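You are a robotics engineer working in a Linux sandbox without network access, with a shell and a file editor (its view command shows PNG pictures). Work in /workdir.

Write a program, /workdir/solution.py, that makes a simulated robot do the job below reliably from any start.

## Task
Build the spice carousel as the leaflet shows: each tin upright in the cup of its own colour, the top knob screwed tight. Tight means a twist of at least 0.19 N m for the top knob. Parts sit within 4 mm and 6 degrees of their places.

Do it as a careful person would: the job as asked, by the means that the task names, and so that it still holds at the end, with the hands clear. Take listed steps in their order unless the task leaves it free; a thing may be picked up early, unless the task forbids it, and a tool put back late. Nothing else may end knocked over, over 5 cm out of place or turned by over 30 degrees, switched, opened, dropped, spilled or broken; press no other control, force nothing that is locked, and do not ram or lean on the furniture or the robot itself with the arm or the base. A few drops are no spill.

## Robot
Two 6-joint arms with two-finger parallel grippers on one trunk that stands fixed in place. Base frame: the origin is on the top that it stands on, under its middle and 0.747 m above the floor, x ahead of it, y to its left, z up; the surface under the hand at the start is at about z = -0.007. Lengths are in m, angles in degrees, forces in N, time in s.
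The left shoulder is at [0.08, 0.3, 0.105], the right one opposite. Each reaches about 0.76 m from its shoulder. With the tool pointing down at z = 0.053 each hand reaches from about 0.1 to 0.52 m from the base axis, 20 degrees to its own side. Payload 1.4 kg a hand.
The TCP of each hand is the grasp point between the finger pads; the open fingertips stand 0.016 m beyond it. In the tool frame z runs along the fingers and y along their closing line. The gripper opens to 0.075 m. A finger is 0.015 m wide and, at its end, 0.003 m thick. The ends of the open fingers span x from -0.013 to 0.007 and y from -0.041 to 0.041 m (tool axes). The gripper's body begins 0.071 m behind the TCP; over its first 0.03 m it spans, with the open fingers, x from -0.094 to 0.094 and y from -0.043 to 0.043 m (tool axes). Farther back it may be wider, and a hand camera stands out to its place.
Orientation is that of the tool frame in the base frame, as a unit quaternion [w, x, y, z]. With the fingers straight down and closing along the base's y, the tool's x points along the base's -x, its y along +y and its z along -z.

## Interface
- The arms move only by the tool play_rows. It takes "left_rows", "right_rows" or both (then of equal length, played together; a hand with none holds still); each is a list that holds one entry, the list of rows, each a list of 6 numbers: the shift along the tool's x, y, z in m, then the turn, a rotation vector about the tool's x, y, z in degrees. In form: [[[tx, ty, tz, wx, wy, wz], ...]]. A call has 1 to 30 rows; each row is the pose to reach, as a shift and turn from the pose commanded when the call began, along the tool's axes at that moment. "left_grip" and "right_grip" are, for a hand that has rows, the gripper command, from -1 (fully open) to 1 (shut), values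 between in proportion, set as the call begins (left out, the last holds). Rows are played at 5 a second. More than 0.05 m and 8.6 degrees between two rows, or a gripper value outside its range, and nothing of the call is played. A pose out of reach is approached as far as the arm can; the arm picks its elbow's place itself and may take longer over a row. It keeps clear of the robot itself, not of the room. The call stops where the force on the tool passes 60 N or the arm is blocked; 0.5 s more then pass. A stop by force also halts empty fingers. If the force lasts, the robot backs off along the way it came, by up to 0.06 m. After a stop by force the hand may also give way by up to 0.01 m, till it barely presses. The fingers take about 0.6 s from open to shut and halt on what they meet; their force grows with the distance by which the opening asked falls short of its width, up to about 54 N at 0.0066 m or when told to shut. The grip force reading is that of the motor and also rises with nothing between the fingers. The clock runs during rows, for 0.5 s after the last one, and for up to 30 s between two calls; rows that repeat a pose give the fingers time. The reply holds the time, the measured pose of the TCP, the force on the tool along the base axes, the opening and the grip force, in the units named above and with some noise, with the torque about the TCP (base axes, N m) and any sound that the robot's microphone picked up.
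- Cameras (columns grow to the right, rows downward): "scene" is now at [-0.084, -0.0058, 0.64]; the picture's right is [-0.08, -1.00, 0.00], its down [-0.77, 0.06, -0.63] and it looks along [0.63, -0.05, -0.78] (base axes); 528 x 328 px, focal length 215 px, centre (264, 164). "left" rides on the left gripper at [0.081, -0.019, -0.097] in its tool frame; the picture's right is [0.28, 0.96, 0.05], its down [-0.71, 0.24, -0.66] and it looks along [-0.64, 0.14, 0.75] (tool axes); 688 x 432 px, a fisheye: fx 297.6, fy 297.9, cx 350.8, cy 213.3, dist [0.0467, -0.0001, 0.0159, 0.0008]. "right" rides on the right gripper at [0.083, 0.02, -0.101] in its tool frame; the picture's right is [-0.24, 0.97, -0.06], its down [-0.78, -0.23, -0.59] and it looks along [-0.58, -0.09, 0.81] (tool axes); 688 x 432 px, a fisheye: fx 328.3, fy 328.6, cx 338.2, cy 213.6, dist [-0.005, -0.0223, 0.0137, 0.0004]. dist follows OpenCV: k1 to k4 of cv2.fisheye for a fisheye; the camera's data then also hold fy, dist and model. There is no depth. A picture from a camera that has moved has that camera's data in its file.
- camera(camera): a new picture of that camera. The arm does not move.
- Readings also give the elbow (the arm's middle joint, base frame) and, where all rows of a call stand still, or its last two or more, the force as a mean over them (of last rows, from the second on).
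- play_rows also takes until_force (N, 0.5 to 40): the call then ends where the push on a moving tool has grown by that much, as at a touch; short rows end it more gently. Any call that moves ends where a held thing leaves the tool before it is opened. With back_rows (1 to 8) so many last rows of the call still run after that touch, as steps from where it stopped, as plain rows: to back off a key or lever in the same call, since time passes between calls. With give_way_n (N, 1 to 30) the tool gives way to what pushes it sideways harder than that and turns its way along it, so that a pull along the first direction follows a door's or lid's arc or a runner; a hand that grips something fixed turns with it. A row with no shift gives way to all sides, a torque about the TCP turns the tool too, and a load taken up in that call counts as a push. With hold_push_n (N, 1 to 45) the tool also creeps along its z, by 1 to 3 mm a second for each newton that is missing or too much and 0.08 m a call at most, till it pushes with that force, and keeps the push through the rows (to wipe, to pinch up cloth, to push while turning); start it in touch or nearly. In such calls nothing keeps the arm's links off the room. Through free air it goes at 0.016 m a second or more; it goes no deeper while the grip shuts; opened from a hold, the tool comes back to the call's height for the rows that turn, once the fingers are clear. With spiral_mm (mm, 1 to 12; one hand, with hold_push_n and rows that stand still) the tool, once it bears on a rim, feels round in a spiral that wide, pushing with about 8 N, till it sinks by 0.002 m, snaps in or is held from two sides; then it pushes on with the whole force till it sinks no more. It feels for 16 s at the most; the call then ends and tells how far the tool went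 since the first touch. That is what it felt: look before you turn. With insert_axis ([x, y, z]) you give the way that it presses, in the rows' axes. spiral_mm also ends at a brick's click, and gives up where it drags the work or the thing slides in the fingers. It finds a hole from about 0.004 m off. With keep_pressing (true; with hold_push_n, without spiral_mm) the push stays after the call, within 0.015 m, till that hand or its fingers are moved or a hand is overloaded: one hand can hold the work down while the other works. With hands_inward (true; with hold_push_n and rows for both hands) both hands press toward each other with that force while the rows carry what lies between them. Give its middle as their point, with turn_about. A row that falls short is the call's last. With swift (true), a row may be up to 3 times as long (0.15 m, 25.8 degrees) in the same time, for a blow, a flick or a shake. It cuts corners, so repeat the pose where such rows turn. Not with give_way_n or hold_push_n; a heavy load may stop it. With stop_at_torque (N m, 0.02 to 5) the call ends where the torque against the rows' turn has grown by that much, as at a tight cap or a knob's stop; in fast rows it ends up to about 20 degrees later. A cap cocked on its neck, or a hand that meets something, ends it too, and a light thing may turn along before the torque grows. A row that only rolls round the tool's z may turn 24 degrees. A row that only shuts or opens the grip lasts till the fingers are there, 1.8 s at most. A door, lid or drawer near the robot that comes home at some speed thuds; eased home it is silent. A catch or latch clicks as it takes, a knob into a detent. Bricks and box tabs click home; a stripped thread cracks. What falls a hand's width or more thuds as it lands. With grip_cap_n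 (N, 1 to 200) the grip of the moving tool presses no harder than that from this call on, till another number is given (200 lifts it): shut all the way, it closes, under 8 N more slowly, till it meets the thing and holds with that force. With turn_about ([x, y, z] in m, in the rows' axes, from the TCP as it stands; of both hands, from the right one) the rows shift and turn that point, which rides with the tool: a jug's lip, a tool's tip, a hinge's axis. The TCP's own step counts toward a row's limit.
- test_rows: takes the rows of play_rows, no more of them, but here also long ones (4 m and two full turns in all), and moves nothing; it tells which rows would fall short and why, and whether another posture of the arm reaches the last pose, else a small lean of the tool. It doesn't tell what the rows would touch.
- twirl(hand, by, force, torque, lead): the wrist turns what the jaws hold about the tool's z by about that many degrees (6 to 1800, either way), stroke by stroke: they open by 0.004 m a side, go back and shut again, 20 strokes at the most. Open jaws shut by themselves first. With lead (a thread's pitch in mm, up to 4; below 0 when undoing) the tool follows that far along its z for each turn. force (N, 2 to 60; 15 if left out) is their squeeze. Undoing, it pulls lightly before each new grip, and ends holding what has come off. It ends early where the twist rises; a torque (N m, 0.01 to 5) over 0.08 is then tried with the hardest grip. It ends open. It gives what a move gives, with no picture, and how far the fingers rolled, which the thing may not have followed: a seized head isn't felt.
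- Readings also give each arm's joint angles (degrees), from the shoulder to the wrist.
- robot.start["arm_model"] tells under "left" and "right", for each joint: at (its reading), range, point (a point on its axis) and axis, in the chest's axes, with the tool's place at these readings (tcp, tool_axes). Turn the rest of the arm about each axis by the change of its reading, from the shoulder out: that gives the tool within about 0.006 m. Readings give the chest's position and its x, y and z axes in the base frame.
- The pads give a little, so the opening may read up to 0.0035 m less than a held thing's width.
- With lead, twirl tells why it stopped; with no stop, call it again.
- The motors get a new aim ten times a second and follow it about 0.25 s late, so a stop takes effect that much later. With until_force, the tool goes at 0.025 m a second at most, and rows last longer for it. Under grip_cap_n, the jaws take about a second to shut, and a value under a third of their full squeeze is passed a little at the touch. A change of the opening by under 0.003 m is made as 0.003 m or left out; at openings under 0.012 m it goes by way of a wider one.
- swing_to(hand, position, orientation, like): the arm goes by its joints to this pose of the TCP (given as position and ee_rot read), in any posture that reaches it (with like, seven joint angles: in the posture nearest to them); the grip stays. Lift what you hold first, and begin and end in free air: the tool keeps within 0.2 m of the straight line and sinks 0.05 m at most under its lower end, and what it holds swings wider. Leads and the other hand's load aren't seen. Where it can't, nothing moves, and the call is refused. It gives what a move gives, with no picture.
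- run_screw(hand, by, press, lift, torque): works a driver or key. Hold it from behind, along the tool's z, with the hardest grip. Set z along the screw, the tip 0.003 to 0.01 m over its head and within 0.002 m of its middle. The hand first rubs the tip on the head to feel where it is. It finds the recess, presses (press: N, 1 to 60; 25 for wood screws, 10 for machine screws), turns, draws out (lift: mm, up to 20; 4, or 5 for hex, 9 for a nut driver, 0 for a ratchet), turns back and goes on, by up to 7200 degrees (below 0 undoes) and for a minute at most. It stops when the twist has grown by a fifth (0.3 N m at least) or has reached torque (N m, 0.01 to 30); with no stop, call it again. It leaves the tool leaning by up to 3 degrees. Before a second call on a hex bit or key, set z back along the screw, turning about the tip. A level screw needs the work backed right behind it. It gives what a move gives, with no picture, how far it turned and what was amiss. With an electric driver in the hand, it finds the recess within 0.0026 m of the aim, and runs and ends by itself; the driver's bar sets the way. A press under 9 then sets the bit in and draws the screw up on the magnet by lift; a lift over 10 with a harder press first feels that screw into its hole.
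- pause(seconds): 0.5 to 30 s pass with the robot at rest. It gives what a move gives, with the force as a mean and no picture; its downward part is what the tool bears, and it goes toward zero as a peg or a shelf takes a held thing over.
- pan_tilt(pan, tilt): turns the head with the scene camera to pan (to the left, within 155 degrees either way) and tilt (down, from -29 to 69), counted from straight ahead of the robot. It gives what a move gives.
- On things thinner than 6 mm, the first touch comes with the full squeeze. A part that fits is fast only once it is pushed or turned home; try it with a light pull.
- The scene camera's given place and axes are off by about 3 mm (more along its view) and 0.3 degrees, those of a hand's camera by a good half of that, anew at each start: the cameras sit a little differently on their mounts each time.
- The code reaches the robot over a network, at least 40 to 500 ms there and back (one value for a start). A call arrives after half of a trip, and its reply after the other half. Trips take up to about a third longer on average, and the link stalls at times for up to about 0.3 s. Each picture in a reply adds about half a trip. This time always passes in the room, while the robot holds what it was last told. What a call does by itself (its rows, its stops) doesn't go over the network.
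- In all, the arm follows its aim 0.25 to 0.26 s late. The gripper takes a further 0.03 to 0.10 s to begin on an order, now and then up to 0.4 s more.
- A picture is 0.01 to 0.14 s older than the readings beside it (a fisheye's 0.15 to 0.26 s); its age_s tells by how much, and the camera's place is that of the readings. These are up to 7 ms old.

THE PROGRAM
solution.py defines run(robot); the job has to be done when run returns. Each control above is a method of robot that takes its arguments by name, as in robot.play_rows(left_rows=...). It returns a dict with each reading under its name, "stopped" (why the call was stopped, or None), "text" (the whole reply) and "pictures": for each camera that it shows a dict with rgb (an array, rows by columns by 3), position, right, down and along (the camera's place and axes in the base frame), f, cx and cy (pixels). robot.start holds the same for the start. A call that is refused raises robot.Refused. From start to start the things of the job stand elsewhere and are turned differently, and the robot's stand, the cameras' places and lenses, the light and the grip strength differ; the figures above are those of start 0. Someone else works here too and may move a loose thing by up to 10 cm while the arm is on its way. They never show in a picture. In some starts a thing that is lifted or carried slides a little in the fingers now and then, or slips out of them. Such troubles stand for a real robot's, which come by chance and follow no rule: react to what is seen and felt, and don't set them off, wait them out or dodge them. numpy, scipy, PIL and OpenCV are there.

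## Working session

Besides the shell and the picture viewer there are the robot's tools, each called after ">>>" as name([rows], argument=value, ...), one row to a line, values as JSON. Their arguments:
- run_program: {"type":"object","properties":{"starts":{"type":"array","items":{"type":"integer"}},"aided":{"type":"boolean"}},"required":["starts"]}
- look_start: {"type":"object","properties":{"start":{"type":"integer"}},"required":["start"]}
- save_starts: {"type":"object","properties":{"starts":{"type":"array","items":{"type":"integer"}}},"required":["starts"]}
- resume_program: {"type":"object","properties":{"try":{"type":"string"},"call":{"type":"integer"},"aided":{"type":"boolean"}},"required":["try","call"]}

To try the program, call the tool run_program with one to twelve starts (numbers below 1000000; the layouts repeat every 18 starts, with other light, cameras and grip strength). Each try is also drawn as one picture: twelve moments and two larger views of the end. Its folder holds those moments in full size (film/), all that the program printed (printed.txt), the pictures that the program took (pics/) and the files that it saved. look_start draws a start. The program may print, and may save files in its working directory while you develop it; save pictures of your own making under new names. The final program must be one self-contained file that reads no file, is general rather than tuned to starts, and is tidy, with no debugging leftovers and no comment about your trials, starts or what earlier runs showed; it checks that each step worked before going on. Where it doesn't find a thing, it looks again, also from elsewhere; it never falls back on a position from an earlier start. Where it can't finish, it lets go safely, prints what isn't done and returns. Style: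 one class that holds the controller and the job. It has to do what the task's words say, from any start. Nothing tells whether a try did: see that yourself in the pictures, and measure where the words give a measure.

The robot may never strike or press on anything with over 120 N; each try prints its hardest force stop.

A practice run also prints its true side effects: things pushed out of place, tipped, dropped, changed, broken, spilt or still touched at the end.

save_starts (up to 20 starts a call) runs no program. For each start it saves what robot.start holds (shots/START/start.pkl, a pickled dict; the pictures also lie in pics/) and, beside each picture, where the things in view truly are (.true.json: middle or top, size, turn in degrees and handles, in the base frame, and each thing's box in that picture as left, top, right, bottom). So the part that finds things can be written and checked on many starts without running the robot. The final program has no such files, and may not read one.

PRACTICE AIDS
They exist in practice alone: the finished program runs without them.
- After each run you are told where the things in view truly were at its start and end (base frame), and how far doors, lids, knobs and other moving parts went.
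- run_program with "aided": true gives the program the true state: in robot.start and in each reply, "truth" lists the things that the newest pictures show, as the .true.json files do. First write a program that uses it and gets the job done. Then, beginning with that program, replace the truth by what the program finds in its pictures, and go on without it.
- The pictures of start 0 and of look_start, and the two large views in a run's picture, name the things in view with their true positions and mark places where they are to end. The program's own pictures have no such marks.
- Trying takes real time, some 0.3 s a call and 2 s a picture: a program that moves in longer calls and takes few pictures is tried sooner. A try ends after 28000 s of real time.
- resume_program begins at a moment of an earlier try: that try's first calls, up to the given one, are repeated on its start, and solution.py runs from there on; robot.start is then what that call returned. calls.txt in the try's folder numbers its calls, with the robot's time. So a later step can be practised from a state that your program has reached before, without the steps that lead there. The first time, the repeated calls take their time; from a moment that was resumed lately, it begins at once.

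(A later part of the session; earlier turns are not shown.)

>>> run_program(starts=[105,106,107,108,109,110,111,114], aided=true)

```text
start 105: the program ran to its end; ended at 1488 s after 802 calls; force stops 0; side effects: none; picture: runs/042_start105/film.png
truly, at the start (base frame, m): carousel base middle [0.241, 0.351, 0.092], turned -81.0 degrees; ball race middle [0.411, 0.178, -0.002], turned -125.0 degrees; paprika tin middle [0.25, -0.078, 0.019], turned 21.0 degrees; turmeric tin middle [0.04, -0.131, 0.019], turned -62.0 degrees; oregano tin middle [0.394, -0.094, 0.019], turned -81.0 degrees; cinnamon tin middle [0.324, 0.028, 0.019], turned 60.0 degrees; poppy tin middle [0.208, 0.189, 0.019], turned 68.0 degrees; garlic tin middle [0.464, 0.044, 0.019], turned 141.0 degrees; large turntable middle [0.376, 0.57, 0.01], turned 163.0 degrees; cumin tin middle [0.456, -0.184, 0.019], turned 60.0 degrees; sumac tin middle [0.229, -0.305, 0.019], turned -10.0 degrees; pepper tin middle [0.241, 0.084, 0.019], turned 7.0 degrees; ginger tin middle [0.381, -0.162, 0.019], turned 152.0 degrees; small turntable middle [0.464, 0.31, 0.019], turned -112.0 degrees; spacer column middle [0.212, 0.024, 0.019], turned 120.0 degrees; brass collar middle [0.399, 0.099, -0.002], turned -178.0 degrees
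truly, at the end (base frame, m): turmeric tin middle [0.167, 0.365, 0.054], turned -178.0 degrees; oregano tin middle [0.191, 0.295, 0.054], turned -1.0 degrees; cinnamon tin middle [0.263, 0.284, 0.054], turned 111.0 degrees; large turntable middle [0.239, 0.352, 0.039], turned 80.0 degrees; cumin tin middle [0.266, 0.311, 0.144], turned 70.0 degrees; sumac tin middle [0.281, 0.379, 0.144], turned 90.0 degrees; pepper tin middle [0.211, 0.393, 0.144], turned 47.0 degrees; ginger tin middle [0.197, 0.324, 0.144], turned -138.0 degrees; small turntable middle [0.239, 0.352, 0.139], turned -102.0 degrees; brass collar middle [0.239, 0.352, 0.172], turned -168.0 degrees; top knob middle [0.239, 0.352, 0.197], turned 33.0 degrees

start 106: the program ran to its end; ended at 1520 s after 779 calls; force stops 0; side effects: none; picture: runs/042_start106/film.png
truly, at the start (base frame, m): carousel base middle [0.312, 0.181, 0.088], turned -97.0 degrees; ball race middle [0.196, 0.317, -0.004], turned -86.0 degrees; paprika tin middle [0.462, 0.045, 0.017], turned -177.0 degrees; turmeric tin middle [0.126, 0.01, 0.017], turned 33.0 degrees; oregano tin middle [0.477, 0.274, 0.017], turned -173.0 degrees; cinnamon tin middle [0.241, -0.005, 0.017], turned -6.0 degrees; poppy tin middle [0.225, -0.218, 0.017], turned -123.0 degrees; garlic tin middle [0.276, -0.12, 0.017], turned 118.0 degrees; large turntable middle [0.156, 0.5, 0.008], turned -89.0 degrees; cumin tin middle [0.37, -0.285, 0.017], turned -139.0 degrees; sumac tin middle [0.323, -0.017, 0.017], turned -150.0 degrees; pepper tin middle [0.46, 0.139, 0.017], turned -78.0 degrees; ginger tin middle [0.155, 0.148, 0.017], turned 132.0 degrees; small turntable middle [0.376, 0.41, 0.017], turned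 -91.0 degrees; spacer column middle [0.207, 0.068, 0.017], turned 132.0 degrees; brass collar middle [0.479, -0.011, -0.004], turned 17.0 degrees
truly, at the end (base frame, m): paprika tin middle [0.252, 0.229, 0.051], turned 142.0 degrees; turmeric tin middle [0.243, 0.157, 0.051], turned 32.0 degrees; oregano tin middle [0.299, 0.113, 0.051], turned 175.0 degrees; large turntable middle [0.309, 0.185, 0.036], turned 112.0 degrees; cumin tin middle [0.304, 0.137, 0.139], turned -79.0 degrees; sumac tin middle [0.357, 0.18, 0.139], turned -135.0 degrees; pepper tin middle [0.313, 0.233, 0.139], turned -178.0 degrees; ginger tin middle [0.26, 0.19, 0.139], turned -128.0 degrees; small turntable middle [0.309, 0.184, 0.134], turned -140.0 degrees; brass collar middle [0.309, 0.185, 0.166], turned 7.0 degrees; top knob middle [0.309, 0.184, 0.191], turned -38.0 degrees

start 107: the program ran to its end; ended at 1743 s after 927 calls; force stops 0; side effects: none; picture: runs/042_start107/film.png
truly, at the start (base frame, m): carousel base middle [0.171, 0.121, 0.097], turned 161.0 degrees; ball race middle [0.462, 0.069, -0.002], turned 26.0 degrees; paprika tin middle [0.375, 0.071, 0.02], turned 31.0 degrees; turmeric tin middle [0.26, -0.33, 0.02], turned 138.0 degrees; oregano tin middle [0.048, -0.149, 0.02], turned -84.0 degrees; cinnamon tin middle [0.263, -0.017, 0.02], turned -5.0 degrees; poppy tin middle [0.507, -0.256, 0.02], turned -63.0 degrees; garlic tin middle [0.303, -0.12, 0.02], turned 85.0 degrees; large turntable middle [0.207, 0.509, 0.011], turned 65.0 degrees; cumin tin middle [0.399, -0.155, 0.02], turned -33.0 degrees; sumac tin middle [0.185, -0.257, 0.02], turned 143.0 degrees; pepper tin middle [0.374, -0.069, 0.02],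 turned -143.0 degrees; ginger tin middle [0.237, -0.104, 0.02], turned -108.0 degrees; small turntable middle [0.4, 0.24, 0.021], turned -108.0 degrees; spacer column middle [0.194, -0.02, 0.021], turned -120.0 degrees; brass collar middle [0.528, -0.125, -0.002], turned 36.0 degrees
truly, at the end (base frame, m): paprika tin middle [0.184, 0.045, 0.057], turned 10.0 degrees; oregano tin middle [0.234, 0.167, 0.057], turned -74.0 degrees; cinnamon tin middle [0.163, 0.195, 0.057], turned 55.0 degrees; poppy tin middle [0.103, 0.148, 0.057], turned 7.0 degrees; garlic tin middle [0.114, 0.073, 0.057], turned 174.0 degrees; large turntable middle [0.174, 0.12, 0.041], turned -112.0 degrees; cumin tin middle [0.137, 0.084, 0.151], turned 23.0 degrees; sumac tin middle [0.209, 0.082, 0.151], turned -97.0 degrees; pepper tin middle [0.211, 0.157, 0.151], turned -157.0 degrees; ginger tin middle [0.138, 0.157, 0.151], turned -102.0 degrees; small turntable middle [0.174, 0.12, 0.145], turned 178.0 degrees; brass collar middle [0.174, 0.12, 0.18], turned 86.0 degrees; top knob middle [0.174, 0.12, 0.206], turned 18.0 degrees

start 108: the program ran to its end; ended at 1800 s after 887 calls; force stops 0; side effects: none; picture: runs/042_start108/film.png
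truly, at the start (base frame, m): carousel base middle [0.385, 0.194, 0.095], turned -108.0 degrees; ball race middle [0.099, 0.143, -0.001], turned -8.0 degrees; paprika tin middle [0.22, -0.112, 0.021], turned 116.0 degrees; turmeric tin middle [0.138, 0.063, 0.021], turned 134.0 degrees; oregano tin middle [0.288, -0.291, 0.021], turned -60.0 degrees; cinnamon tin middle [0.465, 0.016, 0.021], turned 67.0 degrees; poppy tin middle [0.38, -0.016, 0.021], turned 176.0 degrees; garlic tin middle [0.333, -0.195, 0.021], turned 26.0 degrees; large turntable middle [0.411, 0.57, 0.011], turned 119.0 degrees; cumin tin middle [0.48, 0.106, 0.021], turned 108.0 degrees; sumac tin middle [0.459, -0.138, 0.021], turned -69.0 degrees; pepper tin middle [0.227, 0.146, 0.021], turned 146.0 degrees; ginger tin middle [0.325, 0.079, 0.021], turned 144.0 degrees; small turntable middle [0.478, 0.339, 0.021], turned -92.0 degrees; spacer column middle [0.295, -0.071, 0.021], turned 151.0 degrees; brass collar middle [0.346, -0.096, -0.001], turned 178.0 degrees
truly, at the end (base frame, m): paprika tin middle [0.379, 0.268, 0.056], turned -175.0 degrees; turmeric tin middle [0.317, 0.227, 0.056], turned -106.0 degrees; oregano tin middle [0.321, 0.153, 0.056], turned -89.0 degrees; cinnamon tin middle [0.388, 0.12, 0.056], turned 45.0 degrees; large turntable middle [0.384, 0.194, 0.041], turned 63.0 degrees; cumin tin middle [0.405, 0.149, 0.148], turned 81.0 degrees; sumac tin middle [0.43, 0.216, 0.148], turned 10.0 degrees; pepper tin middle [0.361, 0.239, 0.148], turned -145.0 degrees; ginger tin middle [0.338, 0.172, 0.148], turned -67.0 degrees; small turntable middle [0.383, 0.194, 0.142], turned -109.0 degrees; brass collar middle [0.383, 0.194, 0.176], turned -163.0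 degrees; top knob middle [0.384, 0.194, 0.202], turned -167.0 degrees

start 109: the program ran to its end; ended at 2188 s after 1009 calls; force stops 0; side effects: none; picture: runs/042_start109/film.png
truly, at the start (base frame, m): carousel base middle [0.284, 0.168, 0.097], turned -93.0 degrees; ball race middle [0.469, 0.22, -0.003], turned -26.0 degrees; paprika tin middle [0.433, -0.02, 0.019], turned -55.0 degrees; turmeric tin middle [0.255, -0.047, 0.019], turned -97.0 degrees; oregano tin middle [0.493, -0.056, 0.019], turned -48.0 degrees; cinnamon tin middle [0.393, -0.103, 0.019], turned -137.0 degrees; poppy tin middle [0.29, -0.247, 0.019], turned -95.0 degrees; garlic tin middle [0.152, 0.215, 0.019], turned -1.0 degrees; large turntable middle [0.161, 0.553, 0.009], turned -177.0 degrees; cumin tin middle [0.534, -0.263, 0.019], turned 16.0 degrees; sumac tin middle [0.31, -0.38, 0.019], turned -111.0 degrees; pepper tin middle [0.488, 0.082, 0.019], turned -127.0 degrees; ginger tin middle [0.136, 0.128, 0.019], turned 92.0 degrees; small turntable middle [0.431, 0.358, 0.02], turned -107.0 degrees; spacer column middle [0.203, -0.146, 0.02], turned 117.0 degrees; brass collar middle [0.364, 0.036, -0.003], turned -143.0 degrees
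truly, at the end (base frame, m): paprika tin middle [0.261, 0.242, 0.057], turned -15.0 degrees; turmeric tin middle [0.208, 0.185, 0.057], turned -126.0 degrees; oregano tin middle [0.231, 0.111, 0.057], turned 41.0 degrees; cinnamon tin middle [0.308, 0.094, 0.057], turned -136.0 degrees; large turntable middle [0.284, 0.168, 0.041], turned 77.0 degrees; cumin tin middle [0.271, 0.116, 0.153], turned 75.0 degrees; sumac tin middle [0.336, 0.155, 0.153], turned -31.0 degrees; pepper tin middle [0.295, 0.22, 0.153], turned -128.0 degrees; ginger tin middle [0.232, 0.179, 0.153], turned 83.0 degrees; small turntable middle [0.284, 0.168, 0.147], turned -148.0 degrees; brass collar middle [0.284, 0.168, 0.183], turned 119.0 degrees; top knob middle [0.284, 0.168, 0.21], turned -68.0 degrees

start 110: the program ran to its end; ended at 199 s after 84 calls; force stops 0; side effects: none; picture: runs/042_start110/film.png
truly, at the start (base frame, m): carousel base middle [0.326, 0.165, 0.096], turned -75.0 degrees; paprika tin middle [0.389, -0.085, 0.02], turned 47.0 degrees; turmeric tin middle [0.396, 0.051, 0.02], turned 82.0 degrees; oregano tin middle [0.313, 0.002, 0.02], turned 18.0 degrees; cinnamon tin middle [0.306, -0.358, 0.02], turned -129.0 degrees; poppy tin middle [0.222, -0.049, 0.02], turned -39.0 degrees; garlic tin middle [0.555, -0.15, 0.02], turned 161.0 degrees; large turntable middle [0.303, 0.607, 0.011], turned -172.0 degrees; cumin tin middle [0.111, 0.01, 0.02], turned -36.0 degrees; sumac tin middle [0.25, -0.117, 0.02], turned 59.0 degrees; pepper tin middle [0.11, -0.151, 0.02], turned 19.0 degrees; ginger tin middle [0.474, -0.262, 0.02], turned -118.0 degrees; small turntable middle [0.405, 0.362, 0.021], turned -77.0 degrees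; spacer column middle [0.457, -0.192, 0.021], turned -61.0 degrees; brass collar middle [0.464, -0.07, -0.001], turned -91.0 degrees; top knob middle [0.356, -0.169, 0.01], turned -63.0 degrees
truly, at the end (base frame, m): carousel base middle [0.326, 0.165, 0.096], turned -75.0 degrees; ball race middle [0.195, 0.348, -0.001], turned 23.0 degrees; paprika tin middle [0.389, -0.085, 0.02], turned 47.0 degrees; turmeric tin middle [0.396, 0.051, 0.02], turned 82.0 degrees; oregano tin middle [0.313, 0.002, 0.02], turned 18.0 degrees; cinnamon tin middle [0.306, -0.358, 0.02], turned -129.0 degrees; poppy tin middle [0.222, -0.049, 0.02], turned -39.0 degrees; garlic tin middle [0.555, -0.15, 0.02], turned 161.0 degrees; large turntable middle [0.303, 0.607, 0.011], turned -172.0 degrees; cumin tin middle [0.111, 0.01, 0.02], turned -36.0 degrees; sumac tin middle [0.25, -0.117, 0.02], turned 59.0 degrees; pepper tin middle [0.11, -0.151, 0.02], turned 19.0 degrees; ginger tin middle [0.474, -0.262, 0.02], turned -118.0 degrees; small turntable middle [0.405, 0.362, 0.021], turned -77.0 degrees; spacer column middle [0.457, -0.192, 0.021], turned -61.0 degrees; brass collar middle [0.464, -0.07, -0.001], turned -91.0 degrees

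start 111: the program ran to its end; ended at 1941 s after 813 calls; force stops 0; side effects: none; picture: runs/042_start111/film.png
truly, at the start (base frame, m): carousel base middle [0.227, 0.171, 0.093], turned -30.0 degrees; ball race middle [0.359, 0.007, 0.002], turned -15.0 degrees; paprika tin middle [0.532, -0.203, 0.022], turned -21.0 degrees; turmeric tin middle [0.489, -0.279, 0.022], turned -132.0 degrees; oregano tin middle [0.367, 0.067, 0.022], turned -75.0 degrees; cinnamon tin middle [0.455, 0.003, 0.022], turned 67.0 degrees; poppy tin middle [0.4, -0.175, 0.022], turned 127.0 degrees; garlic tin middle [0.164, -0.453, 0.022], turned -42.0 degrees; large turntable middle [0.274, 0.438, 0.013], turned -114.0 degrees; cumin tin middle [0.366, -0.281, 0.022], turned 57.0 degrees; sumac tin middle [0.144, 0.011, 0.022], turned 52.0 degrees; pepper tin middle [0.208, -0.253, 0.022], turned 95.0 degrees; ginger tin middle [0.434, -0.108, 0.022], turned -7.0 degrees; small turntable middle [0.417, 0.222, 0.023], turned -84.0 degrees; spacer column middle [0.486, -0.099, 0.023], turned -87.0 degrees; brass collar middle [0.21, -0.168, 0.002], turned 163.0 degrees
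truly, at the end (base frame, m): paprika tin middle [0.161, 0.205, 0.056], turned 37.0 degrees; turmeric tin middle [0.163, 0.134, 0.056], turned -82.0 degrees; oregano tin middle [0.227, 0.101, 0.056], turned -36.0 degrees; garlic tin middle [0.221, 0.244, 0.056], turned -12.0 degrees; large turntable middle [0.224, 0.173, 0.042], turned 123.0 degrees; cumin tin middle [0.24, 0.128, 0.144], turned 136.0 degrees; sumac tin middle [0.27, 0.19, 0.144], turned 142.0 degrees; pepper tin middle [0.208, 0.218, 0.144], turned 115.0 degrees; ginger tin middle [0.179, 0.157, 0.144], turned -7.0 degrees; small turntable middle [0.224, 0.173, 0.139], turned -115.0 degrees; brass collar middle [0.225, 0.173, 0.171], turned 123.0 degrees; top knob middle [0.224, 0.173, 0.195], turned 91.0 degrees

start 114: the program ran to its end; ended at 1839 s after 845 calls; force stops 0; side effects: none; picture: runs/042_start114/film.png
truly, at the start (base frame, m): carousel base middle [0.288, 0.184, 0.099], turned -54.0 degrees; ball race middle [0.509, 0.23, 0.004], turned 105.0 degrees; paprika tin middle [0.44, 0.18, 0.026], turned -72.0 degrees; turmeric tin middle [0.518, -0.018, 0.026], turned 52.0 degrees; oregano tin middle [0.324, -0.085, 0.026], turned -132.0 degrees; cinnamon tin middle [0.268, 0.011, 0.026], turned -3.0 degrees; poppy tin middle [0.482, 0.069, 0.026], turned 174.0 degrees; garlic tin middle [0.582, -0.039, 0.026], turned 136.0 degrees; large turntable middle [0.162, 0.509, 0.016], turned -120.0 degrees; cumin tin middle [0.113, 0.184, 0.026], turned -49.0 degrees; sumac tin middle [0.437, 0.267, 0.026], turned -26.0 degrees; pepper tin middle [0.176, -0.102, 0.026], turned -10.0 degrees; ginger tin middle [0.321, -0.175, 0.026], turned 78.0 degrees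; small turntable middle [0.422, 0.445, 0.026], turned 2.0 degrees; spacer column middle [0.398, -0.081, 0.026], turned 46.0 degrees; brass collar middle [0.34, 0.017, 0.004], turned 159.0 degrees
truly, at the end (base frame, m): paprika tin middle [0.254, 0.251, 0.061], turned -32.0 degrees; turmeric tin middle [0.216, 0.188, 0.061], turned 99.0 degrees; oregano tin middle [0.25, 0.124, 0.061], turned -111.0 degrees; cinnamon tin middle [0.324, 0.121, 0.061], turned 17.0 degrees; large turntable middle [0.289, 0.186, 0.046], turned 88.0 degrees; cumin tin middle [0.339, 0.183, 0.152], turned -38.0 degrees; sumac tin middle [0.291, 0.236, 0.152], turned -55.0 degrees; pepper tin middle [0.239, 0.188, 0.152], turned 59.0 degrees; ginger tin middle [0.286, 0.136, 0.152], turned 131.0 degrees; small turntable middle [0.289, 0.185, 0.146], turned -48.0 degrees; brass collar middle [0.289, 0.185, 0.18], turned 135.0 degrees; top knob middle [0.289, 0.185, 0.205], turned 64.0 degrees
```

```bash
cd /workdir; tail -40 runs/042_start110/out.txt; echo ------; tail -20 runs/042_start110/printed.txt; grep -E "Trying|HEARD|built|Not done|Error|END|RENAMED|confirm" runs/042_start*/out.txt | cut -c1-220
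```

```text
  77  189   spot ball r 0.78 #26 E(5.7 1.7 3.9)t11 (0 0 12)(-0 -40 -2)
  79  193   creep 2 lag (-0.7 -1.1 -0.3) TRUE(-133.0 182.0)t2
  83  197   spot ball r 0.93 #27 E(5.4 1.9 2.4)t0 
  84  199 STEP ball race size 1.007 cpu 12
  84  199  inspect left (331 166 111)
Trying again: there is no free way for the left hand
  84  199 STEP ball race size 1.007 cpu 12
  84  199  inspect left (331 166 111)
Trying again: there is no free way for the left hand
  84  199 STEP ball race size 1.007 cpu 13
  84  199  inspect left (331 166 111)
Trying again: there is no free way for the left hand
  84  199 STEP ball race size 1.007 cpu 14
  84  199  inspect left (331 166 111)
Trying again: there is no free way for the left hand
  84  199 STEP ball race size 1.007 cpu 14
  84  199  inspect left (331 166 111)
Trying again: there is no free way for the left hand
  84  199 STEP ball race size 1.007 cpu 15
  84  199  inspect left (331 166 111)
Trying again: there is no free way for the left hand
  84  199 STEP ball race size 1.007 cpu 15
  84  199  inspect left (331 166 111)
Trying again: there is no free way for the left hand
  84  199 STEP ball race size 1.007 cpu 16
  84  199  inspect left (331 166 111)
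Trying again: there is no free way for the left hand
  84  199 STEP ball race size 1.007 cpu 16
  84  199  inspect left (331 166 111)
Trying again: there is no free way for the left hand
  84  199 STEP ball race size 1.007 cpu 17
  84  199  inspect left (331 166 111)
Trying again: there is no free way for the left hand
  84  199 STEP ball race size 1.007 cpu 18
  84  199  inspect left (331 166 111)
Trying again: there is no free way for the left hand
  84  199 STEP ball race size 1.007 cpu 18
  84  199  inspect left (331 166 111)
Trying again: there is no free way for the left hand
END real 141 sim 199 cpu 19
------
runs/042_start105/out.txt:  47  102  confirm large turntable E(2.9 -0.3 -0.2)t0
runs/042_start105/out.txt:  51  111  confirm turmeric E(2.9 -1.1 -0.2)t0
runs/042_start105/out.txt:Trying again: something has been moved
runs/042_start105/out.txt:  68  167  confirm turmeric E(3.1 -0.3 -0.3)t0
runs/042_start105/out.txt:Trying again: a pose was out of reach
runs/042_start105/out.txt:Trying again: there is no free way for the left hand
runs/042_start105/out.txt:Trying again: there is no free way for the left hand
runs/042_start105/out.txt:Trying again: a pose was out of reach
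runs/042_start105/out.txt:Trying again: there is no free way for the left hand
runs/042_start105/out.txt:Trying again: there is no free way for the left hand
runs/042_start105/out.txt:Trying again: a pose was out of reach
runs/042_start105/out.txt:Trying again: there is no free way for the left hand
runs/042_start105/out.txt:Trying again: there is no free way for the left hand
runs/042_start105/out.txt:Trying again: it found no way there; nothing moved
runs/042_start105/out.txt:Trying again: a pose was out of reach
runs/042_start105/out.txt:The carousel is built. The knob was tightened with 0.39 N m.
runs/042_start105/out.txt:END real 1875 sim 1488 cpu 96
runs/042_start106/out.txt:  47  110  confirm large turntable E(-2.3 -5.1 2.0)t0
runs/042_start106/out.txt:Trying again: stopped in row 6 (left hand): the held thing left the tool; the commanded pose is now the measured one
runs/042_start106/out.txt:Trying again: the sumac is not in the hand
runs/042_start106/out.txt: 498  916  confirm sumac E(-3.3 -0.2 2.7)t0
runs/042_start106/out.txt:The carousel is built. The knob was tightened with 0.42 N m.
runs/042_start106/out.txt:END real 2073 sim 1520 cpu 56
runs/042_start107/out.txt:  47  105  confirm large turntable E(-4.6 -6.2 2.4)t0
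runs/042_start107/out.txt:  51  113  confirm collar E(-73.0 195.4 2.8)t0
runs/042_start107/out.txt:  55  120  confirm garlic E(116.9 185.1 2.7)t0
runs/042_start107/out.txt:  74  167  confirm ball race E(-130.3 -198.0 3.0)t0
runs/042_start107/out.txt: 105  238  confirm ball race E(-3.4 0.5 3.6)t0
runs/042_start107/out.txt:Trying again: something has been moved
runs/042_start107/out.txt: 181  382  confirm collar E(-3.2 1.2 3.6)t0
runs/042_start107/out.txt:The carousel is built. The knob was tightened with 0.43 N m.
runs/042_start107/out.txt:END real 2197 sim 1743 cpu 65
runs/042_start108/out.txt:  47  107  confirm large turntable E(0.3 -4.3 2.9)t0
runs/042_start108/out.txt:  51  116  confirm oregano E(0.4 1.6 2.0)t0
runs/042_start108/out.txt:Trying again: stopped in row 8 (left hand): the held thing left the tool; the commanded pose is now the measured one
runs/042_start108/out.txt:Trying again: the small turntable is not in the hand
runs/042_start108/out.txt: 190  403  confirm small turntable E(-1.0 -2.2 1.3)t0
runs/042_start108/out.txt:The carousel is built. The knob was tightened with 0.51 N m.
runs/042_start108/out.txt:END real 2607 sim 1800 cpu 59
runs/042_start109/out.txt:  47  124  confirm large turntable E(0.9 2.7 1.5)t0
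runs/042_start109/out.txt:  51  134  confirm sumac E(2.5 -0.1 1.4)t0
runs/042_start109/out.txt:Trying again: stopped in row 7 (left hand): the held thing left the tool; the commanded pose is now the measured one
runs/042_start109/out.txt:Trying again: the ball race is not in the hand
runs/042_start109/out.txt:  95  234  confirm ball race E(0.5 3.2 1.1)t0
runs/042_start109/out.txt:Trying again: the ball race is not in the hand
runs/042_start109/out.txt: 122  292  confirm ball race E(1.0 2.5 1.2)t0
runs/042_start109/out.txt:Trying again: stopped in row 8 (right hand): the held thing left the tool; the commanded pose is now the measured one
runs/042_start109/out.txt:Trying again: the turmeric is not in the hand
runs/042_start109/out.txt: 336  737  confirm turmeric E(1.2 1.7 2.8)t90
runs/042_start109/out.txt: 375  833  confirm turmeric E(0.8 1.9 2.9)t90
runs/042_start109/out.txt:The carousel is built. The knob was tightened with 0.56 N m.
runs/042_start109/out.txt:END real 2304 sim 2188 cpu 77
runs/042_start110/out.txt:  47  108  confirm large turntable E(7.0 -0.6 1.2)t0
runs/042_start110/out.txt:  51  116  confirm ball race E(6.3 1.7 0.4)t0
runs/042_start110/out.txt:Trying again: no hand can reach the ball race
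runs/042_start110/out.txt:Trying again: no hand can reach the ball race
runs/042_start110/out.txt:Trying again: there is no free way for the left hand
runs/042_start110/out.txt:Trying again: there is no free way for the left hand
runs/042_start110/out.txt:Trying again: there is no free way for the left hand
runs/042_start110/out.txt:Trying again: there is no free way for the left hand
runs/042_start110/out.txt:Trying again: there is no free way for the left hand
runs/042_start110/out.txt:Trying again: there is no free way for the left hand
runs/042_start110/out.txt:Trying again: there is no free way for the left hand
runs/042_start110/out.txt:Trying again: there is no free way for the left hand
runs/042_start110/out.txt:Trying again: there is no free way for the left hand
runs/042_start110/out.txt:Trying again: there is no free way for the left hand
runs/042_start110/out.txt:Trying again: there is no free way for the left hand
runs/042_start110/out.txt:Trying again: there is no free way for the left hand
runs/042_start110/out.txt:END real 141 sim 199 cpu 19
runs/042_start111/out.txt:  47  122  confirm large turntable E(1.5 0.4 -1.5)t0
runs/042_start111/out.txt:  51  132  confirm garlic E(2.1 -1.3 -2.2)t0
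runs/042_start111/out.txt:The carousel is built. The knob was tightened with 0.48 N m.
runs/042_start111/out.txt:END real 2129 sim 1941 cpu 51
runs/042_start114/out.txt:  47  120  confirm large turntable E(-2.2 -3.3 -0.3)t0
runs/042_start114/out.txt:  51  130  confirm ball race E(121.0 -272.2 -1.0)t0
runs/042_start114/out.txt:  84  217  confirm ball race E(-1.9 0.1 0.8)t0
runs/042_start114/out.txt:Trying again: stopped in row 7 (left hand): the held thing left the tool; the commanded pose is now the measured one
runs/042_start114/out.txt:Trying again: the poppy is not in the hand
runs/042_start114/out.txt: 300  653  confirm poppy E(0.4 0.1 1.3)t0
runs/042_start114/out.txt:Trying again: the spacer catches on its way down
runs/042_start114/out.txt:The carousel is built. The knob was tightened with 0.43 N m.
runs/042_start114/out.txt:END real 2276 sim 1839 cpu 58
```

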